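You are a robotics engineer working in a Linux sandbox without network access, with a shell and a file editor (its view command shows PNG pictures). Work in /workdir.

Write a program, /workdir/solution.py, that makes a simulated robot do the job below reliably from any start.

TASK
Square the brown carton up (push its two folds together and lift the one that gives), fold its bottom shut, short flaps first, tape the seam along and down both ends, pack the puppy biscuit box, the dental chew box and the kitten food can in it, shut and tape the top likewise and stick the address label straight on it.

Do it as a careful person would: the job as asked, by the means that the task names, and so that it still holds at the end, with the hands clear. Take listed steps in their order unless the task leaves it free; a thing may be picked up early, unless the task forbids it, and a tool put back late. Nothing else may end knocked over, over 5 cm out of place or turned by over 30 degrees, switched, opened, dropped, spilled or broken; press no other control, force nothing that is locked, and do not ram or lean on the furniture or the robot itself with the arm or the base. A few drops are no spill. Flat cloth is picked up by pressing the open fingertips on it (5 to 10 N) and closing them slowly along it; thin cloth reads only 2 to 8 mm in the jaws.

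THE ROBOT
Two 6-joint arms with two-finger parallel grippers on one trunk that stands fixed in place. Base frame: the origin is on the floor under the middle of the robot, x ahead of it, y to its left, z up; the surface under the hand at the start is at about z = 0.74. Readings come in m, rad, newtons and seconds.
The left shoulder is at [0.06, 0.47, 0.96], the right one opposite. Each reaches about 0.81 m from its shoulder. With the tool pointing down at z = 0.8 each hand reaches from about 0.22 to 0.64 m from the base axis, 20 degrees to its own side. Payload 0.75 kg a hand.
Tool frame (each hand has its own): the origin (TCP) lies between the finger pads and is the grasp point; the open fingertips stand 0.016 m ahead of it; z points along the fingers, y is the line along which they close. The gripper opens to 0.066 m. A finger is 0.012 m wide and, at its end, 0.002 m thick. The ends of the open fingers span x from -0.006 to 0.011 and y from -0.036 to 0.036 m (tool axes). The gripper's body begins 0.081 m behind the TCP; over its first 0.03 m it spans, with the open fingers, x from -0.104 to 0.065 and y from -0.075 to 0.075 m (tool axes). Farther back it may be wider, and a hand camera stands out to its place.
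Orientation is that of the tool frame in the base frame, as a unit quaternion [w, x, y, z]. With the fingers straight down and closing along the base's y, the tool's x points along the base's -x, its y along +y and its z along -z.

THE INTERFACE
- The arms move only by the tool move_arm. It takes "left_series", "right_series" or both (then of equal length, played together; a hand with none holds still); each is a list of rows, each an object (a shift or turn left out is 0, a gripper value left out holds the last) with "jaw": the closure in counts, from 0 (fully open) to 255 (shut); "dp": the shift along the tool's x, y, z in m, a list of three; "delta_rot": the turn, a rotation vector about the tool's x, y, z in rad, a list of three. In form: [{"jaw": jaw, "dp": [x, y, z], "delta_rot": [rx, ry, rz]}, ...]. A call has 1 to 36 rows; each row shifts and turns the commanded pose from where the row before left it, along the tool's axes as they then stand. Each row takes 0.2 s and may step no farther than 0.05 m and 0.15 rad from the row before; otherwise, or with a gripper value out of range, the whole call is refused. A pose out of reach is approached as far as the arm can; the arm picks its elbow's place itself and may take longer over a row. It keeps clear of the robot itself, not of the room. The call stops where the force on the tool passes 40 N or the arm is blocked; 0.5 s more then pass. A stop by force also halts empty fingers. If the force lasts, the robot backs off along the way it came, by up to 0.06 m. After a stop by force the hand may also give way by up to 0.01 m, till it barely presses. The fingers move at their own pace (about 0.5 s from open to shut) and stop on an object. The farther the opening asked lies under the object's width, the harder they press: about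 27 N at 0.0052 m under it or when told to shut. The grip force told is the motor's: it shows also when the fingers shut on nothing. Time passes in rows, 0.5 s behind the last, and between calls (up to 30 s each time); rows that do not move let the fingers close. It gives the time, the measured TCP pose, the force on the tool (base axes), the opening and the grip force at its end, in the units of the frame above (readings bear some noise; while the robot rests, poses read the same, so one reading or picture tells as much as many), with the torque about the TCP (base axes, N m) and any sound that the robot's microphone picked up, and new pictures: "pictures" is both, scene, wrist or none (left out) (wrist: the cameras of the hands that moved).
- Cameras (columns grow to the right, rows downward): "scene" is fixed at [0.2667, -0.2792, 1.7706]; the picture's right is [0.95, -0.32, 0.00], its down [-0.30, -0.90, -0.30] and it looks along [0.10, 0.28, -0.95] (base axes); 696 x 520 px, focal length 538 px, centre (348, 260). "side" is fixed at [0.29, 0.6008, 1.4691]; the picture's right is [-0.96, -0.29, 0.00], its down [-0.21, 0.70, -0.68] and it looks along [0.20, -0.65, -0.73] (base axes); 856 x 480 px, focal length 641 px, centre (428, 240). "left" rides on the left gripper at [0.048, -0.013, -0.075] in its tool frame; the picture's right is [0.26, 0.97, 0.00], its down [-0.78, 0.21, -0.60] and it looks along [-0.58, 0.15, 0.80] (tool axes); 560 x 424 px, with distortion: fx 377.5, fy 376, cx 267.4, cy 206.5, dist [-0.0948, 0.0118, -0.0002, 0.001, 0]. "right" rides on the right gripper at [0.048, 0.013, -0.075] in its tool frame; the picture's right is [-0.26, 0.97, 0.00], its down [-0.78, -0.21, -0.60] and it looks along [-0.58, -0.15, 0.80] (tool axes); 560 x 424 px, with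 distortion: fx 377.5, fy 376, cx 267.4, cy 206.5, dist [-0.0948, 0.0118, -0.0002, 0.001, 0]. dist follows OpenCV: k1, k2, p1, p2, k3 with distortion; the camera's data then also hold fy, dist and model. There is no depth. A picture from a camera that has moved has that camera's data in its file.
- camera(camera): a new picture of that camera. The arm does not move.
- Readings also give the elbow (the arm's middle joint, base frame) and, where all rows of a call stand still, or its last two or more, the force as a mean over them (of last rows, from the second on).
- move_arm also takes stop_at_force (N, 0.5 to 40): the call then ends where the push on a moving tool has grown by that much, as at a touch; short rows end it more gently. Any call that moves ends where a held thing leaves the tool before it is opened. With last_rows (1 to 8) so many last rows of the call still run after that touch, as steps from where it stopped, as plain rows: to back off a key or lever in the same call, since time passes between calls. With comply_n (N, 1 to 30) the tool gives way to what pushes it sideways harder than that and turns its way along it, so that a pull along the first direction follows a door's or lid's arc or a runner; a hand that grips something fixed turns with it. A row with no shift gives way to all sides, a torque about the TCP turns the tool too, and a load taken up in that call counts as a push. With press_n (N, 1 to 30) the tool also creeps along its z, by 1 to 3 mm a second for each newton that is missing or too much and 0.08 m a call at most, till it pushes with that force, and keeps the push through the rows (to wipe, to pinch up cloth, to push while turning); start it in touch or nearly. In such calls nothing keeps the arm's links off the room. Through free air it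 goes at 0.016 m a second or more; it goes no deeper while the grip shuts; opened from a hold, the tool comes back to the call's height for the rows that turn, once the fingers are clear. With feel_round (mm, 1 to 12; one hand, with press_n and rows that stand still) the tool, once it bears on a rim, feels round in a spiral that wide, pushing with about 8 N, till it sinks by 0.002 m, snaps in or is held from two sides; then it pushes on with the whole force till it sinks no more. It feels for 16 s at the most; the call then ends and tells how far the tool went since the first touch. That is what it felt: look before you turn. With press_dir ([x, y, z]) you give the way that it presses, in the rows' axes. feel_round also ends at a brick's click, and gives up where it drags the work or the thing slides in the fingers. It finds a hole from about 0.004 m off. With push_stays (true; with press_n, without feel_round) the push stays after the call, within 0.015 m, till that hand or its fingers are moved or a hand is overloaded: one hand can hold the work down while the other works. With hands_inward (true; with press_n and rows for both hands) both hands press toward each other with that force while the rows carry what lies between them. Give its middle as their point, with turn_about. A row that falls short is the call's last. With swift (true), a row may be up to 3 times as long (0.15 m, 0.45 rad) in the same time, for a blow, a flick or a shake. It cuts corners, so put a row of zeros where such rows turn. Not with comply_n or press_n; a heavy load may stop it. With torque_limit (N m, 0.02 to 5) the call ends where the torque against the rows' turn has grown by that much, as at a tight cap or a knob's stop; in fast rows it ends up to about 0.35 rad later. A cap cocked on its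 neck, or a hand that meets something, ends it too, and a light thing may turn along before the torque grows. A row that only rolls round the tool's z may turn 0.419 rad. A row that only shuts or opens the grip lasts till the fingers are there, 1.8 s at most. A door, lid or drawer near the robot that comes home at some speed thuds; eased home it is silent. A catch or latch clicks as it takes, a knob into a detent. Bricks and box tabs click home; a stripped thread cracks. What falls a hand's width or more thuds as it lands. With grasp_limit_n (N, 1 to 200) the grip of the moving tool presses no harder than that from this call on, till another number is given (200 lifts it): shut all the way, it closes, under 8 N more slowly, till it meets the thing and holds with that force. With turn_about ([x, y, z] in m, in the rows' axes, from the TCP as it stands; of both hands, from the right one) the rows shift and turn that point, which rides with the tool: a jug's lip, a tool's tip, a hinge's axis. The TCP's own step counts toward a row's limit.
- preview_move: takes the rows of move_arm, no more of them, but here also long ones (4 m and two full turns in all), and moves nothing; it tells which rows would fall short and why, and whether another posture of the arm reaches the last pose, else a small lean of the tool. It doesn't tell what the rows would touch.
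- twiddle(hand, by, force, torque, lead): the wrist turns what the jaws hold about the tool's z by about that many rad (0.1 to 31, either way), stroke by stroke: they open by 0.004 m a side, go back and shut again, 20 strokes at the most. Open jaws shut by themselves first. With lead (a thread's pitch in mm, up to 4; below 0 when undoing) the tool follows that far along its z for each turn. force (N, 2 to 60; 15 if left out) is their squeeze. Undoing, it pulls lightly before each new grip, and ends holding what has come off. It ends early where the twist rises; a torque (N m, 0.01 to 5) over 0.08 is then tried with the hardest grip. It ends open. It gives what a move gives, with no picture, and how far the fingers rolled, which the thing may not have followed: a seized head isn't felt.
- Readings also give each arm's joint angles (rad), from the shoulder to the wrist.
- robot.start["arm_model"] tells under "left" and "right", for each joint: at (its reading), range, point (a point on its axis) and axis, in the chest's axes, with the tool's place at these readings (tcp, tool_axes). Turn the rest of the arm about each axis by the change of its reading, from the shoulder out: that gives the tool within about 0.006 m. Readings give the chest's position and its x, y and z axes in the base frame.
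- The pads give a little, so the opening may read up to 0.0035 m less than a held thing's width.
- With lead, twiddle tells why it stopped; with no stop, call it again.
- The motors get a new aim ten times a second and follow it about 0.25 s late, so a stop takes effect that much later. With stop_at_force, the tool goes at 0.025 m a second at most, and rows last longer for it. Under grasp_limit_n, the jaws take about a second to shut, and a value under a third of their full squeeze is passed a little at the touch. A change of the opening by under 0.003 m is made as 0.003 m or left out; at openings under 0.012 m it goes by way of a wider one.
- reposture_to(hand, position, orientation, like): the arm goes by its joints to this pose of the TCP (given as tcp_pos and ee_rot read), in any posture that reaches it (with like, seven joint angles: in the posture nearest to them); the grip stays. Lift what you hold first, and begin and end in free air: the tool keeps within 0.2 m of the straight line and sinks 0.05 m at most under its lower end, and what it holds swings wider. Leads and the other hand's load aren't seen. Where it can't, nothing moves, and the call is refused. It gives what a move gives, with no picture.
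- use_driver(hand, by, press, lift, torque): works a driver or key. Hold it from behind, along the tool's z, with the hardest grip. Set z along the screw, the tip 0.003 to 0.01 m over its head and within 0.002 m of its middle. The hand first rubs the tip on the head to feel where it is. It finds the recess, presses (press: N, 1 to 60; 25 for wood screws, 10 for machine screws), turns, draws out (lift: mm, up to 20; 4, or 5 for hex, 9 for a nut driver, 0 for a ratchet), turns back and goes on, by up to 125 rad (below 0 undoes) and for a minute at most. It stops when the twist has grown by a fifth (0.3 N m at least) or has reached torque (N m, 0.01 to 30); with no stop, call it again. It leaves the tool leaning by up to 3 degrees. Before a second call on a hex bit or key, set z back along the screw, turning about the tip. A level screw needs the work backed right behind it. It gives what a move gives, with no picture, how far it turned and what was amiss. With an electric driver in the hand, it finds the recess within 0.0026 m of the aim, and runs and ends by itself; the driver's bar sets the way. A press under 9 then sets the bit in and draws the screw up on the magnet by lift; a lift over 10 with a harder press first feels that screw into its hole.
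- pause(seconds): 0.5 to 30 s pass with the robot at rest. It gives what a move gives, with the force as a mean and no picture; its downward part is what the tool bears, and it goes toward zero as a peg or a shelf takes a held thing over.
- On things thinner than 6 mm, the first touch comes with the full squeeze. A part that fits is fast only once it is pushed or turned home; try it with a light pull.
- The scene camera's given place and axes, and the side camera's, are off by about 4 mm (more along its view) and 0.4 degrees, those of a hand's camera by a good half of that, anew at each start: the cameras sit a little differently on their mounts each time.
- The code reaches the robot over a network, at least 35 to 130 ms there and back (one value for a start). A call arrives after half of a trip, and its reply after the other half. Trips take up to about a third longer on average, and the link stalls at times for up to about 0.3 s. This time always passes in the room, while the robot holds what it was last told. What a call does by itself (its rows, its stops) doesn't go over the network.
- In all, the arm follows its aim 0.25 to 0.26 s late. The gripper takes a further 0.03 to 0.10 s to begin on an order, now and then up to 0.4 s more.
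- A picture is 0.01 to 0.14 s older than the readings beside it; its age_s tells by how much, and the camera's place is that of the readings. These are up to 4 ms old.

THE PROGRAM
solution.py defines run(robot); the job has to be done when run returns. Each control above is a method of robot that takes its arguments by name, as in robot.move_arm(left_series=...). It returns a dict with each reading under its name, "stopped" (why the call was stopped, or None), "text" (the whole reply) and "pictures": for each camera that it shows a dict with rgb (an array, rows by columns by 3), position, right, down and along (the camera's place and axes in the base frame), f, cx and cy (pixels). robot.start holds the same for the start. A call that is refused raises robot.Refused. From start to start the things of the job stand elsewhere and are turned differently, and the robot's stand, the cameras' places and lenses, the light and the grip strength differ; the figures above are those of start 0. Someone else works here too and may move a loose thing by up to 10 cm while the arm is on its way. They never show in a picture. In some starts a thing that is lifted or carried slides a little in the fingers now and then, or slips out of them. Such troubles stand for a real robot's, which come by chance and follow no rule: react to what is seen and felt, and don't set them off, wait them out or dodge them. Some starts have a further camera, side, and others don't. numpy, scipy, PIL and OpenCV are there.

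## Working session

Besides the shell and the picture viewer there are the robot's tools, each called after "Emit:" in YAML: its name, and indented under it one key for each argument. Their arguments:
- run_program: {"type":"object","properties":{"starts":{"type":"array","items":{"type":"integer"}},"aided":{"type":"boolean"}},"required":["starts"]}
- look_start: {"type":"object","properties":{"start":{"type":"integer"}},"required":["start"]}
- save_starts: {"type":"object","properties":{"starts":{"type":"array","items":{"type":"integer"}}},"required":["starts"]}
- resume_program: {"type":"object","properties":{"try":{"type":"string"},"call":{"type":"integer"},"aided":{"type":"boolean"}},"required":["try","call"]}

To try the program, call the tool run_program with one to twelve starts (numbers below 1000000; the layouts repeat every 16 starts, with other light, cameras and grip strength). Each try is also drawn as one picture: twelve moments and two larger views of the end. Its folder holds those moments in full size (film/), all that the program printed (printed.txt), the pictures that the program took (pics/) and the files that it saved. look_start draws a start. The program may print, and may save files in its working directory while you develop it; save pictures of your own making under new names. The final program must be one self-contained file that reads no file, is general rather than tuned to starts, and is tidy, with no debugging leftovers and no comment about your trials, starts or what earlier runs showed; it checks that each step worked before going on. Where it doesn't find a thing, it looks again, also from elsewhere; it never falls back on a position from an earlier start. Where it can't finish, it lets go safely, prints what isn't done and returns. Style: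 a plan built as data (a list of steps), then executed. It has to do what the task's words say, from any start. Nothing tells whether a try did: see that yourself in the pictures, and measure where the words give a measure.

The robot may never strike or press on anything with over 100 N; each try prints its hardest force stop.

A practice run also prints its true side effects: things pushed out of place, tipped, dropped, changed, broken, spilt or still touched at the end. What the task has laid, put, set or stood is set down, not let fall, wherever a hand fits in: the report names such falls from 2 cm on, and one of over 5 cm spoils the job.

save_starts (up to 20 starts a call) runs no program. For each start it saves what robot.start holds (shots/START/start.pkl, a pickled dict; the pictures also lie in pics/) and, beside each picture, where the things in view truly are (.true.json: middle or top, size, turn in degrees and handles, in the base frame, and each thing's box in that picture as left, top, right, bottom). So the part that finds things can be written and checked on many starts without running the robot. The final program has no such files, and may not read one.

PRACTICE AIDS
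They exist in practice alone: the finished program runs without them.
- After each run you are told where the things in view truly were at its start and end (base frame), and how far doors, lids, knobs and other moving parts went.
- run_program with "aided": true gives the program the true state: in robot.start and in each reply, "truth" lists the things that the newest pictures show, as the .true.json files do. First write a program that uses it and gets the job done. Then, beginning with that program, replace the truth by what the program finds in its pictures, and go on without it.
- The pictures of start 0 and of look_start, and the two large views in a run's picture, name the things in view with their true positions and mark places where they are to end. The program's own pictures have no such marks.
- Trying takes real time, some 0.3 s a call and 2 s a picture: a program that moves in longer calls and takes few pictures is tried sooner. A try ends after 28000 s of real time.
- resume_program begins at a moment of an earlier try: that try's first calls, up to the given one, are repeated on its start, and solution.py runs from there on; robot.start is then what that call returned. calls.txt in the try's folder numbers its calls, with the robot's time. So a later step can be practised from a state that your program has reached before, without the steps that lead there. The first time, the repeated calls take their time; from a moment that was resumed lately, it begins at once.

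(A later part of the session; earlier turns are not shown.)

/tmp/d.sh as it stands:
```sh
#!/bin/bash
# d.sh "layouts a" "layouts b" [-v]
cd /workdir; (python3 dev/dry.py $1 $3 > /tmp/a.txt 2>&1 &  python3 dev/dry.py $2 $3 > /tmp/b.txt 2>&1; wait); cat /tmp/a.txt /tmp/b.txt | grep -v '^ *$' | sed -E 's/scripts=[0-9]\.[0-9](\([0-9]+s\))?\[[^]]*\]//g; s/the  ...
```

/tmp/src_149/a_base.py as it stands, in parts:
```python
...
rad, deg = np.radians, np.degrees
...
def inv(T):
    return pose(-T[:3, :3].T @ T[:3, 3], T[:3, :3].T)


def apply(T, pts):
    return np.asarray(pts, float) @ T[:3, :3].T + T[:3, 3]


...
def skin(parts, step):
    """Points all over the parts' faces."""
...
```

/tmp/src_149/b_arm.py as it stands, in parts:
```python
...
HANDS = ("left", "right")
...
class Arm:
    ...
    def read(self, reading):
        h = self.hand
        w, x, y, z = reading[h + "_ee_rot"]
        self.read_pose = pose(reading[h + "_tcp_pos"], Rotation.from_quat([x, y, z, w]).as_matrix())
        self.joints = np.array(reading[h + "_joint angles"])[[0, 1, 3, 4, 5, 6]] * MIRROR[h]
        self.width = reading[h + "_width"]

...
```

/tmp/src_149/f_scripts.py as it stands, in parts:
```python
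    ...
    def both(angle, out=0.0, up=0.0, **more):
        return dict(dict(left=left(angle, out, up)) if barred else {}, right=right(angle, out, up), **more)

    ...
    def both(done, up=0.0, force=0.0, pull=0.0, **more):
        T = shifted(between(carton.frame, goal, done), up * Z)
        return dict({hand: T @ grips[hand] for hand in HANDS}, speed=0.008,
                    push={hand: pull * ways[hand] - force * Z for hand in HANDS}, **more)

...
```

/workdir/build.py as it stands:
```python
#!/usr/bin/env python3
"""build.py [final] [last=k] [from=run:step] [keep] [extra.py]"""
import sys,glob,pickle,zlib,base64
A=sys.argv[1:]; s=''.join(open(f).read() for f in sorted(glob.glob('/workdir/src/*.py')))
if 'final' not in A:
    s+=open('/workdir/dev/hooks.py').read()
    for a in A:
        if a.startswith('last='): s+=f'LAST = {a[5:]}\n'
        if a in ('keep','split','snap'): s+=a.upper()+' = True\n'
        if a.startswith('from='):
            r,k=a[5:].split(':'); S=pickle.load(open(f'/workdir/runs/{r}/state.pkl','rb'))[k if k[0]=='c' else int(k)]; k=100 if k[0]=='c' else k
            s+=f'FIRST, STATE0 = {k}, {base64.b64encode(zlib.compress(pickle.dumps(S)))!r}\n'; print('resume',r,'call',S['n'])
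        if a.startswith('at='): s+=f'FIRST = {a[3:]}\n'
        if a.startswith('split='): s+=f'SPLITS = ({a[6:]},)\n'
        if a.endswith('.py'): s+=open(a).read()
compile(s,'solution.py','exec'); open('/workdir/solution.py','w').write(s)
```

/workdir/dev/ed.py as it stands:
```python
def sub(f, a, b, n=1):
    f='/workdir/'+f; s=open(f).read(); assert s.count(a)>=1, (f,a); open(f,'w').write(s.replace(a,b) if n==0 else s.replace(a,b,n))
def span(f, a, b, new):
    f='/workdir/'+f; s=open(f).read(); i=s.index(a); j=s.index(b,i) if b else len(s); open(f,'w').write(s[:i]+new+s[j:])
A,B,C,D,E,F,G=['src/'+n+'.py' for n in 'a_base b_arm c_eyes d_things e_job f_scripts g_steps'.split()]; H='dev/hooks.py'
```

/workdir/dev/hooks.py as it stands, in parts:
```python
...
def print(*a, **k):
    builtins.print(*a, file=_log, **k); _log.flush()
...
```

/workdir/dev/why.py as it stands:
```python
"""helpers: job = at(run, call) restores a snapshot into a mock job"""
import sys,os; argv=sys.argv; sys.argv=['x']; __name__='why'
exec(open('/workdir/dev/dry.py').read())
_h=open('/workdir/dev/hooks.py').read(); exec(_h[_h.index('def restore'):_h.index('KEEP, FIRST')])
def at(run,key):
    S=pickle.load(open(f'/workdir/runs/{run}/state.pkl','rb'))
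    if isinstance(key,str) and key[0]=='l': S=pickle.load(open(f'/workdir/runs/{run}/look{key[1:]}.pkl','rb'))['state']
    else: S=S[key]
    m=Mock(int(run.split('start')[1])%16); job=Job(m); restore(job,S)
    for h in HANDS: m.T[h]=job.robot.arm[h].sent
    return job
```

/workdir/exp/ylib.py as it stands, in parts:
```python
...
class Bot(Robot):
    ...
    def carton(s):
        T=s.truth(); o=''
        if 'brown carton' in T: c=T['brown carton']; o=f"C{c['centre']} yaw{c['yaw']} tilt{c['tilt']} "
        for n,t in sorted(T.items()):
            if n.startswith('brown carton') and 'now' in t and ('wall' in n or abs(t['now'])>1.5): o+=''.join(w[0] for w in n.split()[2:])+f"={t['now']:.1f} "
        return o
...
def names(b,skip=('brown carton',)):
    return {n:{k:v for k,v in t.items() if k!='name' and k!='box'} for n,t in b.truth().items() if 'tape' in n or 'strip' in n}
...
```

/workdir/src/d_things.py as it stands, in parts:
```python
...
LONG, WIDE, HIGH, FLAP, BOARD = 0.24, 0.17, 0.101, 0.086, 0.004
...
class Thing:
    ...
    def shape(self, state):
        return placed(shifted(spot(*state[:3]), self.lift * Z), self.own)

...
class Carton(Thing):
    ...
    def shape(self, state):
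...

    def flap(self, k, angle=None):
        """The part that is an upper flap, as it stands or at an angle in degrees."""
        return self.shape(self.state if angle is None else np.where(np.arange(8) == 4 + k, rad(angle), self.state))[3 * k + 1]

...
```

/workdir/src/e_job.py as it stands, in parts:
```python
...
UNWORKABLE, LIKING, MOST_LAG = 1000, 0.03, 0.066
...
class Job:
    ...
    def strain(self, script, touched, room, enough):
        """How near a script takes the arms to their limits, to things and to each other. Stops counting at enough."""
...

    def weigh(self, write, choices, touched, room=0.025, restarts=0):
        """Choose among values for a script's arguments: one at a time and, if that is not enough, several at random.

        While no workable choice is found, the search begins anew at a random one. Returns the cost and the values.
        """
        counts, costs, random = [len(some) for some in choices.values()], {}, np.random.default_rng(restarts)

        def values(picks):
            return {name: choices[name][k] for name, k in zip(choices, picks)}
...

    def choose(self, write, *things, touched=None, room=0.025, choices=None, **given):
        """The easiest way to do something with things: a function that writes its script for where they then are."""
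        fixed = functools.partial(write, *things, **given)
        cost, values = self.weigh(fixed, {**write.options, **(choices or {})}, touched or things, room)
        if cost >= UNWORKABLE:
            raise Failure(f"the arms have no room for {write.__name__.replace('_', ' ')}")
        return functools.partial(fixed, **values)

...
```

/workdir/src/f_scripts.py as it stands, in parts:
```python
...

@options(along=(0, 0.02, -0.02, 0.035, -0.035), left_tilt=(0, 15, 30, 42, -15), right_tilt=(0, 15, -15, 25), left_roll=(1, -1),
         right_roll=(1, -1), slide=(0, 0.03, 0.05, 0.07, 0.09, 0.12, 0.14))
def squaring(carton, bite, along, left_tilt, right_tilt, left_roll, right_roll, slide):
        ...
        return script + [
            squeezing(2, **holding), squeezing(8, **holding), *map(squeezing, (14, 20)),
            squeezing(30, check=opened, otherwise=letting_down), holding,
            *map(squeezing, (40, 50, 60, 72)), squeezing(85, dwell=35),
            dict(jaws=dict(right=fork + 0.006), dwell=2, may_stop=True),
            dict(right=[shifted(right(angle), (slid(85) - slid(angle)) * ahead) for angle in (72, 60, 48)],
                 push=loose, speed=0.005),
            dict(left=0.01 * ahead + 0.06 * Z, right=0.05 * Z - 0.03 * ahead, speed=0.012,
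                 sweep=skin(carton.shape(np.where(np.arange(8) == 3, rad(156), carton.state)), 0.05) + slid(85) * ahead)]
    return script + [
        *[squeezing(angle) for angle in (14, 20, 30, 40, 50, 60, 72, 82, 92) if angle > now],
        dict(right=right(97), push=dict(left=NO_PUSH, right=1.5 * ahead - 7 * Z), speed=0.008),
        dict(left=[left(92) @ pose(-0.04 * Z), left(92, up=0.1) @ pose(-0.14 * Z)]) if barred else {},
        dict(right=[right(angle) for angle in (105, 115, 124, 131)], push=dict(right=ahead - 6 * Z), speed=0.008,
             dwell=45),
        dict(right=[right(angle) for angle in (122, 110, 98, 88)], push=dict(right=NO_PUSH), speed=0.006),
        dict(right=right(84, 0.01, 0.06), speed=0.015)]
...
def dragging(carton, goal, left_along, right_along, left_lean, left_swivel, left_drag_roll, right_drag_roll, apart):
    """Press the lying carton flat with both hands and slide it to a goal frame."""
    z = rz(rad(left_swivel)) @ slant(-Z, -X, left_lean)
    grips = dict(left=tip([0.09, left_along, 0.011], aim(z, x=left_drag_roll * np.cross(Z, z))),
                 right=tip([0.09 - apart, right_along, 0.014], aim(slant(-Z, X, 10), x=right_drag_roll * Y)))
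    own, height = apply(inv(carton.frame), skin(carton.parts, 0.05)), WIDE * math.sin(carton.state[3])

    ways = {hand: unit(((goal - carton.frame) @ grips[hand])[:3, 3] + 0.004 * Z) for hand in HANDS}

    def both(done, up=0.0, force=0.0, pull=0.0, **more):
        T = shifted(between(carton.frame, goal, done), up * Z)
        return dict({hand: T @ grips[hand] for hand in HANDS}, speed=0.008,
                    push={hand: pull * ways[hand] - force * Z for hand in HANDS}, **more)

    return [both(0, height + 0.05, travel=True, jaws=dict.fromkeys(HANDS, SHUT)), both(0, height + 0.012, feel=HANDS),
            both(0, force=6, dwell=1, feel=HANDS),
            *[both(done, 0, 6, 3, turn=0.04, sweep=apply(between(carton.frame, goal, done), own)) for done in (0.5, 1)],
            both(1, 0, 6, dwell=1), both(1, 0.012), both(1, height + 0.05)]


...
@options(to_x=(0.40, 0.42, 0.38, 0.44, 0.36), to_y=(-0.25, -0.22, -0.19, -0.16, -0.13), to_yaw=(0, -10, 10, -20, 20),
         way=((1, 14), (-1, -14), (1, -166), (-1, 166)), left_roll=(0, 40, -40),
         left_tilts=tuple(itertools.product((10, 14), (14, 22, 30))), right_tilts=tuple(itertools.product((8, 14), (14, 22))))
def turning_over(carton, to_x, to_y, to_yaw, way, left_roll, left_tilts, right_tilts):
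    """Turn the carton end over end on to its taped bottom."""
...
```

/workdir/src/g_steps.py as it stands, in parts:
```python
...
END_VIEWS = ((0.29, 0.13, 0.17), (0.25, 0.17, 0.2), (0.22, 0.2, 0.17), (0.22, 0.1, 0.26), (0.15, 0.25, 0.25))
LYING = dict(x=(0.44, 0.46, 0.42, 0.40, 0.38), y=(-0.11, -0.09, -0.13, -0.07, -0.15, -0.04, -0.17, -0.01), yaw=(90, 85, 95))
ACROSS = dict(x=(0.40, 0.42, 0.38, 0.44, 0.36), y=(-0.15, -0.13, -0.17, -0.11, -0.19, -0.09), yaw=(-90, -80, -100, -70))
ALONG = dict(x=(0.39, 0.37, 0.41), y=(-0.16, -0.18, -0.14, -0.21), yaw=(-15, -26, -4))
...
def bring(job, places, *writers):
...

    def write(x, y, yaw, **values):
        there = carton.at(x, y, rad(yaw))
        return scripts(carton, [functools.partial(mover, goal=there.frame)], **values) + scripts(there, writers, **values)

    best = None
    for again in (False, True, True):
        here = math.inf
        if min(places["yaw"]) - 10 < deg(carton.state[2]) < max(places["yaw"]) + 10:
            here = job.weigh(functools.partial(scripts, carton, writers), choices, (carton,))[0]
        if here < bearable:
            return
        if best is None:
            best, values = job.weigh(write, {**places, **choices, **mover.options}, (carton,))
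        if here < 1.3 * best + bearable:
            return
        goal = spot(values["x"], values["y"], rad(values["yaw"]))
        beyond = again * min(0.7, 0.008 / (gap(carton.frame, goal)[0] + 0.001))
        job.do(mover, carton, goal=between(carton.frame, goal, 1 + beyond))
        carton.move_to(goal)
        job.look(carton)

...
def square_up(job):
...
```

```bash
cd /workdir && python3 - <<'E'
import sys; sys.path.insert(0,'dev')
from ed import *
span(E,'    def weigh(','    def choose(','''    def weigh(self, write, choices, touched, room=0.025, seed=0):
        """Choose among values for a script's arguments: one at a time and, if that is not enough, several at random.

        The search begins at the first values or, with a seed, at random ones. Returns the cost and the values.
        """
        counts, costs, random = [len(some) for some in choices.values()], {}, np.random.default_rng(seed)

        def values(picks):
            return {name: choices[name][k] for name, k in zip(choices, picks)}

        def better(best, picks):
            liking, bar = LIKING * sum(picks), costs.get(best, math.inf)
            if picks not in costs and liking < bar:
                costs[picks] = liking + self.strain(write(**values(picks)), touched, room, bar - liking)
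            return picks if costs.get(picks, math.inf) < bar - 1e-9 else best

        best, start, leaps = better(None, tuple(random.integers(counts).tolist()) if seed else (0,) * len(counts)), None, 0
        while start != best:
            start = best
            for n, count in enumerate(counts):
                for k in range(count):
                    best = better(best, best[:n] + (k,) + best[n + 1:])
            while start == best and leaps < min(60 * costs[best] - 30, 300):
                leaps += 1
                changed = random.random(len(counts)) < 3 / (len(counts) + 2)
                best = better(best, tuple(np.where(changed, random.integers(counts), best).tolist()))
        return costs[best], values(best)

    def ponder(self, *what):
        """As weigh, but begun anew a few times till it finds something workable."""
        found = [self.weigh(*what)]
        while found[-1][0] >= UNWORKABLE and len(found) < 4:
            found.append(self.weigh(*what, seed=4 * self.retries + len(found)))
        return min(found, key=lambda result: result[0])

''')
sub(E,'cost, values = self.weigh(fixed,','cost, values = self.ponder(fixed,')
sub(G,'best, values = job.weigh(write,','best, values = job.ponder(write,')
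sub(G,'''        if min(places["yaw"]) - 10 < deg''','''        if mover is dragging or min(places["yaw"]) - 10 < deg''')
sub(G,'''y=(-0.11, -0.09, -0.13, -0.07, -0.15, -0.04, -0.17, -0.01), yaw=(90, 85, 95))''','''y=(-0.11, -0.09, -0.13, -0.07, -0.15, -0.04, -0.17, -0.01),
             yaw=(90, 85, 95, 102))''')
sub(D,'''    def flap(self, k''','''    def skewed(self, angle):
        """Its parts with the walls at an angle in degrees."""
        return self.shape(np.where(np.arange(8) == 3, rad(angle), self.state))

    def flap(self, k''')
sub(F,'''skin(carton.shape(np.where(np.arange(8) == 3, rad(156), carton.state)), 0.05)''','''skin(carton.skewed(156), 0.05)''')
sub(F,'''    own, height = apply(inv(carton.frame), skin(carton.parts, 0.05)), WIDE * math.sin(carton.state[3])

''','''    flat, height = skin(carton.skewed(178), 0.05), WIDE * math.sin(carton.state[3])
    own = apply(inv(carton.frame), flat)
''')
sub(F,'''            both(0, force=6, dwell=1, feel=HANDS),''','''            both(0, force=6, dwell=1, feel=HANDS), dict(sweep=flat) if height > 0.02 else {},''')
E
cat > dev/w1.py <<'E'
exec(open('/workdir/dev/why.py').read())
import time
for run,key in (('149_start403','l51'),('149_start411','l49')):
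    job=at(run,key); t=time.time()
    try: square_up(job)
    except Failure as e: print('FAIL',e)
    print(time.time()-t)
E
python3 dev/w1.py 2>&1 | cut -c1-300; sed -n 1,37p dev/dry.py | cut -c1-200
```

```text
16.665674924850464
1.2055585384368896
"""dry.py layouts... : run the plan on the kinematic mock, with the finder stubbed"""
exec(open('/workdir/dev/off.py').read())
sys.path.insert(0,'/workdir/dev'); from lay import truth
import os
def setup(n):
    m=Mock(n); job=Job(m); T=truth(n); c=T['brown carton']
    job.carton.state=vec(*c['centre'][:2],rad(c['yaw']+180),rad(178),0,0,0,0)
    for g in job.goods: t=T[g.name]; g.state=vec(*t['centre'][:2],rad(t['yaw']))
    t=T['address label']; job.label.state=vec(*t['centre'][:2],rad(t['yaw']+90))
    f=f'/tmp/gun{n}.pkl'
    if not os.path.exists(f):
        V=[View(k,d) for k,d in m.start['pictures'].items()]; job.gun.sure=0.2
        locate(job.gun,V,[],vec(0.38,-0.45,0),(0.17,0.22),0.8); pickle.dump(job.gun.state,open(f,'wb'))
    job.gun.state=pickle.load(open(f,'rb'))
    job.edge=0.225 if n in (2,3,6,10,12) else 0.275; job.gun_place=job.gun.frame; job.furnish()
    for h in HANDS: job.robot.anchor(h)
    return m,job
Job.find=lambda s,t,*a,**k: t.doubts.clear() or True
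Eyes.shoot=lambda s,c: None
def measure_grip(job):
    middle=apply(job.robot.right.pose@inv(gun_grip(*GUN_HANGS)),[0.15,0,0.029])
    for bearing in (180,140):
        eyes=[middle+far*rz(job.carton.state[2]+rad(bearing+aside))@slant(X,Z,up) for far in (0.3,0.26,0.36) for aside in (0,-12,12,-24) for up in (20,32,8)]
        job.face(left=(eyes,middle))
    return vec(49,0.05,0.016,0,0)
def holds(*a): return lambda r: None
def arrived(*a): return lambda r: None
_p=Job.perform
Job.perform=lambda s,script: _p(s,[{k:v for k,v in l.items() if k not in('check','feel','unless')} for l in script])
_rd=Mock.reading
def rd(s): r=_rd(s); r['text']='rip snap'; return r
Mock.reading=rd
_w=Job.weigh; OUT=[]
def w(s,write,choices,*a,**k):
    t=time.time(); c,v=_w(s,write,choices,*a,**k); name=getattr(write,'func',write).__name__
    OUT.append(f"{name[:14]}={c:.1f}"+(f"({time.time()-t:.0f}s)" if time.time()-t>3 else '')+('['+' '.join(f'{n[:9]}:{x}' for n,x in v.items() if x!=choices[n][0])+']' if VERB or c>LIM else '')+('\n  
Job.weigh=w
```

```bash
cd /workdir; awk 'length>125{print FILENAME":"FNR": "length}' src/*.py; ./build.py final && python3 -m pyflakes solution.py 2>&1 | head; python3 - <<'E'
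import re,collections
s=open('/workdir/solution.py').read()
import ast
t=ast.parse(s); names=collections.Counter(re.findall(r'[A-Za-z_]\w*',s))
for n in ast.walk(t):
    if isinstance(n,(ast.FunctionDef,ast.ClassDef)) and names[n.name]<2: print('unused',n.name)
    if isinstance(n,ast.Name) and isinstance(n.ctx,ast.Store) and names[n.id]<2: print('unused var',n.id,n.lineno)
    if isinstance(n,ast.arg) and names[n.arg]<2: print('unused arg',n.arg,n.lineno)
E
sed -n 1,30p solution.py; LIM=6 /tmp/d.sh "0 3 6 11" "4 9 12 14" 2>&1 | cut -c1-200 | tail -40
```

```text
src/d_things.py:137: 126
src/f_scripts.py:29: 127
src/f_scripts.py:189: 126
python3.13: No module named pyflakes
unused run
"""Squares up a flat carton, shuts and tapes its bottom, packs it, shuts and tapes its top and labels it."""
import copy
import functools
import itertools
import math
from collections import namedtuple

import cv2
import numpy as np
from scipy.ndimage import gaussian_filter1d, maximum_filter1d
from scipy.spatial.transform import Rotation

# ---------------------------------------------------------------- geometry

X, Y, Z = np.eye(3)
TABLE = 0.74
rad, deg = np.radians, np.degrees


class Failure(Exception):
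    """Something could not be done."""


def vec(*a):
    return np.array(a, float)


def unit(v):
    v = np.asarray(v, float)
    return v / np.linalg.norm(v, axis=-1, keepdims=True)
== 0 gun [ 0.378 -0.544  0.08 ]
  end t 845 calls 217 cpu 55
== 3 gun [ 0.373 -0.55  -0.015]
  end t 848 calls 215 cpu 62
== 6 gun [ 0.321 -0.594  0.316]
  turn the carton over   t=388 scripts=5489.6(6s)[to_x:0.42 to_y:-0.22 to_yaw:20 way:(-1, 166) left_tilt:(14, 22)]
        l-body-address -0.007@1(1-2) /20
  end t 866 calls 219 cpu 93
== 11 gun [ 0.4   -0.553  0.199]
  end t 839 calls 209 cpu 63
== 4 gun [ 0.396 -0.426  0.239]
  square  scripts=7836.0[along:0.035 left_tilt:15 right_til:25 slide:0.03]
        l-jump 0.000@17(17-17); r-tips-tape gu -0.021@3(2-9); l-body-puppy b 0.006@18(18-18); l-body-kitten  0.006@6(3-16); r-body-tape gu 0.006@7(3-8); l-body-address 0.008@21(17-21) /22
  pack the puppy biscuit t=447 passing_over=4084.1[along:0.02 away:(-0.025, 0) y:-0.02]
        l-tips-address -0.011@3(1-4) /12
  end t 867 calls 224 cpu 75
== 9 gun [ 0.354 -0.549  0.078]
  end t 856 calls 216 cpu 58
== 12 gun [ 0.344 -0.497  0.029]
  square  scripts=1084.3[along:0.02 left_roll:-1]
        r-tips-tape gu -0.002@3(3-8); sweep-furn 0.005@21(21-21); l-q4 0.111@17(17-21) /22
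  pack the puppy biscuit t=458 passing_over=2049.1[along:0.02 away:(-0.025, 0) yaw:60]
        l-tips-address -0.011@3(1-4) /12
  end t 861 calls 219 cpu 78
== 14 gun [ 0.347 -0.533 -0.005]
  square  scripts=1132.0(3s)[along:-0.02 slide:0.05]
        l-body-puppy b 0.002@18(15-18); r-tips-tape gu -0.003@3(3-5) /22
  end t 887 calls 224 cpu 74
```

```bash
cd /workdir && python3 - <<'E'
import sys; sys.path.insert(0,'dev')
from ed import *
sub(D,'''        return self.shape(self.state if angle is None else np.where(np.arange(8) == 4 + k, rad(angle), self.state))[3 * k + 1]''','''        state = self.state if angle is None else np.where(np.arange(8) == 4 + k, rad(angle), self.state)
        return self.shape(state)[3 * k + 1]''')
sub(F,'''right_tilt=(0, 15, -15, 25), left_roll=(1, -1),
         right_roll=(1, -1), slide''','''right_tilt=(0, 15, -15, 25),
         left_roll=(1, -1), right_roll=(1, -1), slide''')
sub(F,'''         way=((1, 14), (-1, -14), (1, -166), (-1, 166)), left_roll=(0, 40, -40),
         left_tilts=tuple(itertools.product((10, 14), (14, 22, 30))), right_tilts''','''         way=((1, 14), (-1, -14), (1, -166), (-1, 166)), left_roll=(0, 40, -40),
         left_tilts=tuple(itertools.product((10, 14), (14, 22, 30))),
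         right_tilts''')
E
awk 'length>125{print FILENAME":"FNR": "length}' src/*.py; ./build.py; rm -rf /tmp/src_150; cp -r src /tmp/src_150
```

```text
(no output)
```

Emit:
run_program:
  starts: [400,403,411,412,413,414,415,416,417,418,419,420]
  aided: true

```text
start 400: the program ran to its end; ended at 1072 s after 503 calls; force stops 0; side effects: none; picture: runs/150_start400/film.png
truly, at the start (base frame, m): brown carton middle [0.46, -0.113, 0.742], turned -90.0 degrees; puppy biscuit box middle [0.445, 0.137, 0.759], turned -86.0 degrees; brown carton inside top [0.415, -0.113, 0.828], turned -90.0 degrees; dental chew box middle [0.316, 0.192, 0.756], turned 68.0 degrees; kitten food can middle [0.369, 0.095, 0.759], turned -88.0 degrees; address label middle [0.575, 0.147, 0.815], turned -90.0 degrees; brown carton left bottom flap middle [0.37, -0.077, 0.749], turned to 0.0 degrees (shut 90.0, open 0.0); brown carton front bottom flap middle [0.366, -0.113, 0.742], turned to 0.0 degrees (shut 90.0, open 0.0); blue ball middle [0.389, 0.301, 0.762], turned -90.0 degrees; orange ball middle [0.327, 0.301, 0.762], turned -90.0 degrees; brown carton left wall middle [0.46, -0.077, 0.749], turned to 2.0 degrees (shut 90.0, open 0.0); thumb nut middle [0.47, 0.27, 0.747], turned -90.0 degrees; yellow ball middle [0.389, 0.363, 0.762], turned -90.0 degrees; green ball middle [0.327, 0.363, 0.762], turned -90.0 degrees; brown carton back bottom flap middle [0.366, -0.282, 0.752], turned to 0.0 degrees (shut 90.0, open 0.0); ball stand middle [0.358, 0.332, 0.744], turned -90.0 degrees
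truly, at the end (base frame, m): brown carton middle [0.361, -0.21, 0.792], turned 157.0 degrees; address label middle [0.41, -0.084, 0.845], turned -113.0 degrees; brown carton front top flap middle [0.378, -0.171, 0.843], turned to 90.1 degrees (shut 90.0, open 0.0); brown carton right top flap middle [0.322, -0.098, 0.839], turned to 90.0 degrees (shut 90.0, open 0.0); brown carton back top flap middle [0.41, -0.089, 0.843], turned to 90.3 degrees (shut 90.0, open 0.0); brown carton left top flap middle [0.466, -0.161, 0.839], turned to 90.0 degrees (shut 90.0, open 0.0); brown carton right wall middle [0.282, -0.082, 0.792], turned to 88.9 degrees (shut 90.0, open 0.0); brown carton back wall middle [0.427, -0.049, 0.792], turned to 91.1 degrees (shut 90.0, open 0.0); brown carton left wall middle [0.506, -0.178, 0.792], turned to 88.9 degrees (shut 90.0, open 0.0); brown carton front bottom flap middle [0.378, -0.171, 0.742], turned to 90.0 degrees (shut 90.0, open 0.0); label feeder middle [0.601, 0.147, 0.777], turned -90.0 degrees; orange ball middle [0.327, 0.301, 0.762], turned -90.0 degrees; blue ball middle [0.389, 0.301, 0.762], turned -90.0 degrees; thumb nut middle [0.47, 0.27, 0.747], turned -90.0 degrees; pompom teaser middle [0.56, 0.267, 0.778], turned -90.0 degrees; ball stand middle [0.358, 0.332, 0.744], turned -90.0 degrees
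truly, parts that move: brown carton left bottom flap turns from 90 (shut) to 0 (open) degrees: 0 at the start, 0 to 137.3 on the way, 89.7 at the end; brown carton front bottom flap turns from 90 (shut) to 0 (open) degrees: 0 at the start, 0 to 90.3 on the way, 90 at the end; brown carton left wall turns from 90 (shut) to 0 (open) degrees: 2 at the start, 2 to 133 on the way, 88.9 at the end; brown carton back bottom flap turns from 90 (shut) to 0 (open) degrees: 0 at the start, -0.1 to 90.3 on the way, 90 at the end; brown carton right bottom flap turns from 90 (shut) to 0 (open) degrees: -0 at the start, -0 to 137.3 on the way, 89.7 at the end; brown carton right wall turns from 90 (shut) to 0 (open) degrees: 2 at the start, 2 to 133 on the way, 88.9 at the end; brown carton back wall turns from 90 (shut) to 0 (open) degrees: 178 at the start, 47 to 178 on the way, 91.1 at the end; brown carton right top flap turns from 90 (shut) to 0 (open) degrees: -0 at the start, -0 to 127.8 on the way, 90 at the end

start 403: the program ran to its end; ended at 1096 s after 504 calls; force stops 0; side effects: none; picture: runs/150_start403/film.png
truly, at the start (base frame, m): brown carton middle [0.373, -0.189, 0.742], turned -88.0 degrees; puppy biscuit box middle [0.409, 0.07, 0.759], turned -117.0 degrees; brown carton inside top [0.328, -0.191, 0.828], turned -88.0 degrees; dental chew box middle [0.319, 0.175, 0.756], turned -173.0 degrees; kitten food can middle [0.293, 0.07, 0.759], turned -81.0 degrees; address label middle [0.544, 0.123, 0.815], turned -95.0 degrees; blue ball middle [0.339, 0.251, 0.762], turned -90.0 degrees; orange ball middle [0.277, 0.251, 0.762], turned -90.0 degrees; thumb nut middle [0.42, 0.22, 0.747], turned -90.0 degrees; brown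 carton left bottom flap middle [0.281, -0.158, 0.749], turned to 0.0 degrees (shut 90.0, open 0.0); pompom teaser middle [0.51, 0.217, 0.778], turned -90.0 degrees; brown carton front bottom flap middle [0.279, -0.193, 0.742], turned to 0.0 degrees (shut 90.0, open 0.0); yellow ball middle [0.339, 0.313, 0.762], turned -90.0 degrees; ball stand middle [0.308, 0.282, 0.744], turned -90.0 degrees; brown carton left wall middle [0.371, -0.154, 0.749], turned to 2.0 degrees (shut 90.0, open 0.0); green ball middle [0.277, 0.313, 0.762], turned -90.0 degrees
truly, at the end (base frame, m): brown carton middle [0.344, -0.188, 0.792], turned 147.0 degrees; address label middle [0.408, -0.073, 0.845], turned -122.0 degrees; brown carton front top flap middle [0.367, -0.152, 0.843], turned to 90.1 degrees (shut 90.0, open 0.0); brown carton right top flap middle [0.323, -0.071, 0.839], turned to 90.0 degrees (shut 90.0, open 0.0); brown carton back top flap middle [0.411, -0.076, 0.843], turned to 90.2 degrees (shut 90.0, open 0.0); brown carton left top flap middle [0.455, -0.157, 0.839], turned to 90.0 degrees (shut 90.0, open 0.0); brown carton back wall middle [0.434, -0.04, 0.792], turned to 91.3 degrees (shut 90.0, open 0.0); brown carton right wall middle [0.286, -0.048, 0.792], turned to 88.7 degrees (shut 90.0, open 0.0); brown carton left wall middle [0.492, -0.18, 0.792], turned to 88.7 degrees (shut 90.0, open 0.0); brown carton right bottom flap middle [0.323, -0.071, 0.745], turned to 89.7 degrees (shut 90.0, open 0.0); label feeder middle [0.57, 0.121, 0.777], turned -95.0 degrees; thumb nut middle [0.42, 0.22, 0.747], turned -90.0 degrees; blue ball middle [0.339, 0.251, 0.762], turned -90.0 degrees; pompom teaser middle [0.51, 0.217, 0.778], turned -90.0 degrees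; orange ball middle [0.277, 0.251, 0.762], turned -90.0 degrees; ball stand middle [0.308, 0.282, 0.744], turned -90.0 degrees
truly, parts that move: brown carton left bottom flap turns from 90 (shut) to 0 (open) degrees: 0 at the start, 0 to 137 on the way, 89.7 at the end; brown carton front bottom flap turns from 90 (shut) to 0 (open) degrees: 0 at the start, 0 to 90.3 on the way, 90 at the end; brown carton left wall turns from 90 (shut) to 0 (open) degrees: 2 at the start, 2 to 132.7 on the way, 88.7 at the end; brown carton back wall turns from 90 (shut) to 0 (open) degrees: 178 at the start, 47.3 to 178 on the way, 91.3 at the end; brown carton back bottom flap turns from 90 (shut) to 0 (open) degrees: 0 at the start, 0 to 90.3 on the way, 90 at the end; brown carton back top flap turns from 90 (shut) to 0 (open) degrees: 0 at the start, -0.7 to 90.3 on the way, 90.2 at the end; brown carton left top flap turns from 90 (shut) to 0 (open) degrees: 0 at the start, 0 to 130.3 on the way, 90 at the end; brown carton front top flap turns from 90 (shut) to 0 (open) degrees: 0 at the start, -0.4 to 90.3 on the way, 90.1 at the end

start 411: the program ran to its end; ended at 1221 s after 559 calls; force stops 0; side effects: none; picture: runs/150_start411/film.png
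truly, at the start (base frame, m): brown carton middle [0.369, -0.159, 0.742], turned -76.0 degrees; puppy biscuit box middle [0.486, 0.105, 0.759], turned -74.0 degrees; brown carton inside top [0.325, -0.169, 0.828], turned -76.0 degrees; dental chew box middle [0.349, 0.145, 0.756], turned 7.0 degrees; kitten food can middle [0.328, 0.036, 0.759], turned 60.0 degrees; address label middle [0.597, 0.083, 0.815], turned -98.0 degrees; brown carton front bottom flap middle [0.278, -0.18, 0.742], turned to 0.0 degrees (shut 90.0, open 0.0); brown carton left wall middle [0.361, -0.124, 0.749], turned to 2.0 degrees (shut 90.0, open 0.0); brown carton back wall middle [0.409, -0.324, 0.752], turned to 178.0 degrees (shut 90.0, open 0.0); brown carton left bottom flap middle [0.273, -0.145, 0.749], turned to 0.0 degrees (shut 90.0, open 0.0); brown carton back bottom flap middle [0.317, -0.346, 0.752], turned to 0.0 degrees (shut 90.0, open 0.0); brown carton right wall middle [0.417, -0.358, 0.745], turned to 2.0 degrees (shut 90.0, open 0.0); brown carton right bottom flap middle [0.329, -0.379, 0.745], turned to -0.0 degrees (shut 90.0, open 0.0); brown carton front top flap middle [0.46, -0.137, 0.742], turned to 0.0 degrees (shut 90.0, open 0.0); brown carton left top flap middle [0.448, -0.103, 0.749], turned to 0.0 degrees (shut 90.0, open 0.0); orange ball middle [0.327, 0.301, 0.762], turned -90.0 degrees
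truly, at the end (base frame, m): brown carton middle [0.363, -0.213, 0.792], turned 158.0 degrees; address label middle [0.41, -0.094, 0.845], turned -112.0 degrees; brown carton front top flap middle [0.38, -0.173, 0.843], turned to 90.1 degrees (shut 90.0, open 0.0); brown carton right top flap middle [0.323, -0.101, 0.839], turned to 90.0 degrees (shut 90.0, open 0.0); brown carton back top flap middle [0.41, -0.091, 0.843], turned to 90.3 degrees (shut 90.0, open 0.0); brown carton left top flap middle [0.467, -0.163, 0.839], turned to 90.0 degrees (shut 90.0, open 0.0); brown carton back wall middle [0.427, -0.051, 0.792], turned to 91.2 degrees (shut 90.0, open 0.0); brown carton right wall middle [0.282, -0.085, 0.792], turned to 88.8 degrees (shut 90.0, open 0.0); brown carton left wall middle [0.508, -0.178, 0.792], turned to 88.8 degrees (shut 90.0, open 0.0); brown carton back bottom flap middle [0.41, -0.091, 0.742], turned to 90.0 degrees (shut 90.0, open 0.0); label feeder middle [0.623, 0.079, 0.777], turned -98.0 degrees; orange ball middle [0.327, 0.301, 0.762], turned -90.0 degrees; blue ball middle [0.389, 0.301, 0.762], turned -90.0 degrees; thumb nut middle [0.47, 0.27, 0.747], turned -90.0 degrees; pompom teaser middle [0.56, 0.267, 0.778], turned -90.0 degrees
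truly, parts that move: brown carton front bottom flap turns from 90 (shut) to 0 (open) degrees: 0 at the start, -0.2 to 90.3 on the way, 90 at the end; brown carton left wall turns from 90 (shut) to 0 (open) degrees: 2 at the start, 2 to 131.1 on the way, 88.8 at the end; brown carton back wall turns from 90 (shut) to 0 (open) degrees: 178 at the start, 48.9 to 178 on the way, 91.2 at the end; brown carton left bottom flap turns from 90 (shut) to 0 (open) degrees: 0 at the start, 0 to 137.5 on the way, 89.7 at the end; brown carton back bottom flap turns from 90 (shut) to 0 (open) degrees: 0 at the start, 0 to 90.3 on the way, 90 at the end; brown carton right wall turns from 90 (shut) to 0 (open) degrees: 2 at the start, 2 to 131.1 on the way, 88.8 at the end; brown carton right bottom flap turns from 90 (shut) to 0 (open) degrees: -0 at the start, -0 to 137 on the way, 89.7 at the end; brown carton front top flap turns from 90 (shut) to 0 (open) degrees: 0 at the start, -0.7 to 90.3 on the way, 90.1 at the end

start 412: the program ran to its end; ended at 1080 s after 518 calls; force stops 0; side effects: none; picture: runs/150_start412/film.png
truly, at the start (base frame, m): brown carton middle [0.435, -0.103, 0.742], turned -69.0 degrees; puppy biscuit box middle [0.431, 0.142, 0.759], turned 103.0 degrees; brown carton inside top [0.393, -0.119, 0.828], turned -69.0 degrees; dental chew box middle [0.334, 0.251, 0.756], turned -136.0 degrees; kitten food can middle [0.282, 0.023, 0.759], turned -78.0 degrees; address label middle [0.536, 0.151, 0.815], turned -85.0 degrees; brown carton left bottom flap middle [0.338, -0.102, 0.749], turned to 0.0 degrees (shut 90.0, open 0.0); blue ball middle [0.339, 0.351, 0.762], turned -90.0 degrees; orange ball middle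 [0.277, 0.351, 0.762], turned -90.0 degrees; brown carton front bottom flap middle [0.347, -0.137, 0.742], turned to 0.0 degrees (shut 90.0, open 0.0); thumb nut middle [0.42, 0.32, 0.747], turned -90.0 degrees; label feeder middle [0.562, 0.154, 0.777], turned -85.0 degrees; brown carton left wall middle [0.422, -0.07, 0.749], turned to 2.0 degrees (shut 90.0, open 0.0); pompom teaser middle [0.51, 0.317, 0.778], turned -90.0 degrees; ball stand middle [0.308, 0.382, 0.744], turned -90.0 degrees; brown carton left top flap middle [0.507, -0.039, 0.749], turned to 0.0 degrees (shut 90.0, open 0.0)
truly, at the end (base frame, m): brown carton middle [0.338, -0.181, 0.792], turned 148.0 degrees; address label middle [0.404, -0.072, 0.845], turned -122.0 degrees; brown carton front top flap middle [0.361, -0.144, 0.843], turned to 90.2 degrees (shut 90.0, open 0.0); brown carton right top flap middle [0.316, -0.064, 0.839], turned to 90.0 degrees (shut 90.0, open 0.0); brown carton back top flap middle [0.405, -0.068, 0.843], turned to 90.3 degrees (shut 90.0, open 0.0); brown carton left top flap middle [0.449, -0.148, 0.839], turned to 90.0 degrees (shut 90.0, open 0.0); brown carton right wall middle [0.279, -0.042, 0.792], turned to 88.9 degrees (shut 90.0, open 0.0); brown carton back wall middle [0.427, -0.032, 0.792], turned to 91.1 degrees (shut 90.0, open 0.0); brown carton left wall middle [0.486, -0.17, 0.792], turned to 88.9 degrees (shut 90.0, open 0.0); brown carton right bottom flap middle [0.316, -0.064, 0.745], turned to 89.7 degrees (shut 90.0, open 0.0); label feeder middle [0.562, 0.154, 0.777], turned -85.0 degrees; thumb nut middle [0.42, 0.32, 0.747], turned -90.0 degrees; pompom teaser middle [0.51, 0.317, 0.778], turned -90.0 degrees; blue ball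 middle [0.339, 0.351, 0.762], turned -90.0 degrees; orange ball middle [0.277, 0.351, 0.762], turned -90.0 degrees
truly, parts that move: brown carton left bottom flap turns from 90 (shut) to 0 (open) degrees: 0 at the start, 0 to 137.6 on the way, 89.7 at the end; brown carton front bottom flap turns from 90 (shut) to 0 (open) degrees: 0 at the start, 0 to 90.3 on the way, 90 at the end; brown carton left wall turns from 90 (shut) to 0 (open) degrees: 2 at the start, 2 to 131.7 on the way, 88.9 at the end; brown carton left top flap turns from 90 (shut) to 0 (open) degrees: 0 at the start, 0 to 129.7 on the way, 90 at the end; brown carton back bottom flap turns from 90 (shut) to 0 (open) degrees: 0 at the start, 0 to 90.4 on the way, 90 at the end; brown carton back wall turns from 90 (shut) to 0 (open) degrees: 178 at the start, 48.3 to 178 on the way, 91.1 at the end; brown carton right top flap turns from 90 (shut) to 0 (open) degrees: -0 at the start, -0 to 127.8 on the way, 90 at the end; brown carton back top flap turns from 90 (shut) to 0 (open) degrees: 0 at the start, -0.7 to 90.3 on the way, 90.3 at the end

start 413: the program ran to its end; ended at 1077 s after 515 calls; force stops 0; side effects: none; picture: runs/150_start413/film.png
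truly, at the start (base frame, m): brown carton middle [0.404, -0.143, 0.742], turned -89.0 degrees; puppy biscuit box middle [0.454, 0.124, 0.759], turned 76.0 degrees; brown carton inside top [0.359, -0.144, 0.828], turned -89.0 degrees; dental chew box middle [0.379, 0.229, 0.756], turned 4.0 degrees; kitten food can middle [0.322, 0.077, 0.759], turned -58.0 degrees; address label middle [0.564, 0.118, 0.815], turned -97.0 degrees; brown carton left bottom flap middle [0.314, -0.109, 0.749], turned to 0.0 degrees (shut 90.0, open 0.0); brown carton front bottom flap middle [0.31, -0.144, 0.742], turned to 0.0 degrees (shut 90.0, open 0.0); brown carton left wall middle [0.404, -0.108, 0.749], turned to 2.0 degrees (shut 90.0, open 0.0); brown carton back bottom flap middle [0.312, -0.314, 0.752], turned to 0.0 degrees (shut 90.0, open 0.0); orange ball middle [0.327, 0.301, 0.762], turned -90.0 degrees; blue ball middle [0.389, 0.301, 0.762], turned -90.0 degrees; brown carton back wall middle [0.406, -0.313, 0.752], turned to 178.0 degrees (shut 90.0, open 0.0); brown carton left top flap middle [0.494, -0.107, 0.749], turned to 0.0 degrees (shut 90.0, open 0.0); brown carton front top flap middle [0.498, -0.142, 0.742], turned to 0.0 degrees (shut 90.0, open 0.0); thumb nut middle [0.47, 0.27, 0.747], turned -90.0 degrees
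truly, at the end (base frame, m): brown carton middle [0.366, -0.209, 0.792], turned 157.0 degrees; address label middle [0.415, -0.091, 0.845], turned -113.0 degrees; brown carton front top flap middle [0.383, -0.17, 0.843], turned to 90.1 degrees (shut 90.0, open 0.0); brown carton right top flap middle [0.327, -0.097, 0.839], turned to 90.0 degrees (shut 90.0, open 0.0); brown carton back top flap middle [0.415, -0.088, 0.843], turned to 90.3 degrees (shut 90.0, open 0.0); brown carton left top flap middle [0.471, -0.161, 0.839], turned to 90.0 degrees (shut 90.0, open 0.0); brown carton right wall middle [0.287, -0.081, 0.792], turned to 88.8 degrees (shut 90.0, open 0.0); brown carton back wall middle [0.432, -0.048, 0.792], turned to 91.2 degrees (shut 90.0, open 0.0); brown carton left wall middle [0.511, -0.177, 0.792], turned to 88.8 degrees (shut 90.0, open 0.0); label feeder middle [0.59, 0.115, 0.777], turned -97.0 degrees; orange ball middle [0.327, 0.301, 0.762], turned -90.0 degrees; blue ball middle [0.389, 0.301, 0.762], turned -90.0 degrees; thumb nut middle [0.47, 0.27, 0.747], turned -90.0 degrees; pompom teaser middle [0.56, 0.267, 0.778], turned -90.0 degrees; ball stand middle [0.358, 0.332, 0.744], turned -90.0 degrees
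truly, parts that move: brown carton left bottom flap turns from 90 (shut) to 0 (open) degrees: 0 at the start, 0 to 137.6 on the way, 89.7 at the end; brown carton front bottom flap turns from 90 (shut) to 0 (open) degrees: 0 at the start, 0 to 90.3 on the way, 90 at the end; brown carton left wall turns from 90 (shut) to 0 (open) degrees: 2 at the start, 2 to 132.9 on the way, 88.8 at the end; brown carton back bottom flap turns from 90 (shut) to 0 (open) degrees: 0 at the start, 0 to 90.3 on the way, 90 at the end; brown carton back wall turns from 90 (shut) to 0 (open) degrees: 178 at the start, 47.1 to 178 on the way, 91.2 at the end; brown carton left top flap turns from 90 (shut) to 0 (open) degrees: 0 at the start, 0 to 131.9 on the way, 90 at the end; brown carton front top flap turns from 90 (shut) to 0 (open) degrees: 0 at the start, -0.2 to 90.3 on the way, 90.1 at the end; brown carton back top flap turns from 90 (shut) to 0 (open) degrees: 0 at the start, -0.8 to 90.3 on the way, 90.3 at the end

start 414: the program ran to its end; ended at 1135 s after 531 calls; force stops 0; side effects: none; picture: runs/150_start414/film.png
truly, at the start (base frame, m): brown carton middle [0.454, -0.135, 0.742], turned -78.0 degrees; puppy biscuit box middle [0.427, 0.101, 0.759], turned 179.0 degrees; brown carton inside top [0.411, -0.145, 0.828], turned -78.0 degrees; dental chew box middle [0.403, 0.199, 0.756], turned 12.0 degrees; kitten food can middle [0.319, 0.054, 0.759], turned 163.0 degrees; address label middle [0.594, 0.129, 0.815], turned -90.0 degrees; brown carton left bottom flap middle [0.359, -0.12, 0.749], turned to 0.0 degrees (shut 90.0, open 0.0); brown carton front bottom flap middle [0.363, -0.155, 0.742], turned to 0.0 degrees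 (shut 90.0, open 0.0); brown carton left wall middle [0.447, -0.101, 0.749], turned to 2.0 degrees (shut 90.0, open 0.0); blue ball middle [0.389, 0.301, 0.762], turned -90.0 degrees; orange ball middle [0.327, 0.301, 0.762], turned -90.0 degrees; thumb nut middle [0.47, 0.271, 0.747], turned -90.0 degrees; brown carton back bottom flap middle [0.399, -0.321, 0.752], turned to 0.0 degrees (shut 90.0, open 0.0); brown carton left top flap middle [0.535, -0.082, 0.749], turned to 0.0 degrees (shut 90.0, open 0.0); ball stand middle [0.358, 0.333, 0.744], turned -90.0 degrees; yellow ball middle [0.389, 0.363, 0.762], turned -90.0 degrees
truly, at the end (base frame, m): brown carton middle [0.365, -0.215, 0.792], turned 158.0 degrees; address label middle [0.409, -0.089, 0.845], turned -110.0 degrees; brown carton front top flap middle [0.382, -0.175, 0.843], turned to 90.1 degrees (shut 90.0, open 0.0); brown carton right top flap middle [0.324, -0.103, 0.839], turned to 90.0 degrees (shut 90.0, open 0.0); brown carton back top flap middle [0.411, -0.093, 0.843], turned to 90.3 degrees (shut 90.0, open 0.0); brown carton left top flap middle [0.469, -0.164, 0.839], turned to 90.0 degrees (shut 90.0, open 0.0); brown carton right wall middle [0.283, -0.088, 0.792], turned to 88.7 degrees (shut 90.0, open 0.0); brown carton back wall middle [0.427, -0.053, 0.792], turned to 91.3 degrees (shut 90.0, open 0.0); brown carton left wall middle [0.509, -0.18, 0.792], turned to 88.7 degrees (shut 90.0, open 0.0); brown carton front bottom flap middle [0.382, -0.175, 0.742], turned to 90.0 degrees (shut 90.0, open 0.0); orange ball middle [0.327, 0.301, 0.762], turned -90.0 degrees; blue ball middle [0.389, 0.301, 0.762], turned -90.0 degrees; label feeder middle [0.62, 0.129, 0.777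], turned -90.0 degrees; thumb nut middle [0.47, 0.271, 0.747], turned -90.0 degrees; pompom teaser middle [0.56, 0.267, 0.778], turned -90.0 degrees; ball stand middle [0.358, 0.333, 0.744], turned -90.0 degrees
truly, parts that move: brown carton left bottom flap turns from 90 (shut) to 0 (open) degrees: 0 at the start, 0 to 137.5 on the way, 89.7 at the end; brown carton front bottom flap turns from 90 (shut) to 0 (open) degrees: 0 at the start, 0 to 90.3 on the way, 90 at the end; brown carton left wall turns from 90 (shut) to 0 (open) degrees: 2 at the start, 2 to 134.1 on the way, 88.7 at the end; brown carton back bottom flap turns from 90 (shut) to 0 (open) degrees: 0 at the start, 0 to 90.3 on the way, 90 at the end; brown carton left top flap turns from 90 (shut) to 0 (open) degrees: 0 at the start, 0 to 132.1 on the way, 90 at the end; brown carton right bottom flap turns from 90 (shut) to 0 (open) degrees: -0 at the start, -0 to 137.5 on the way, 89.7 at the end; brown carton back wall turns from 90 (shut) to 0 (open) degrees: 178 at the start, 45.9 to 178 on the way, 91.3 at the end; brown carton front top flap turns from 90 (shut) to 0 (open) degrees: 0 at the start, -0.8 to 90.3 on the way, 90.1 at the end

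start 415: the program ran to its end; ended at 1063 s after 501 calls; force stops 0; side effects: none; picture: runs/150_start415/film.png
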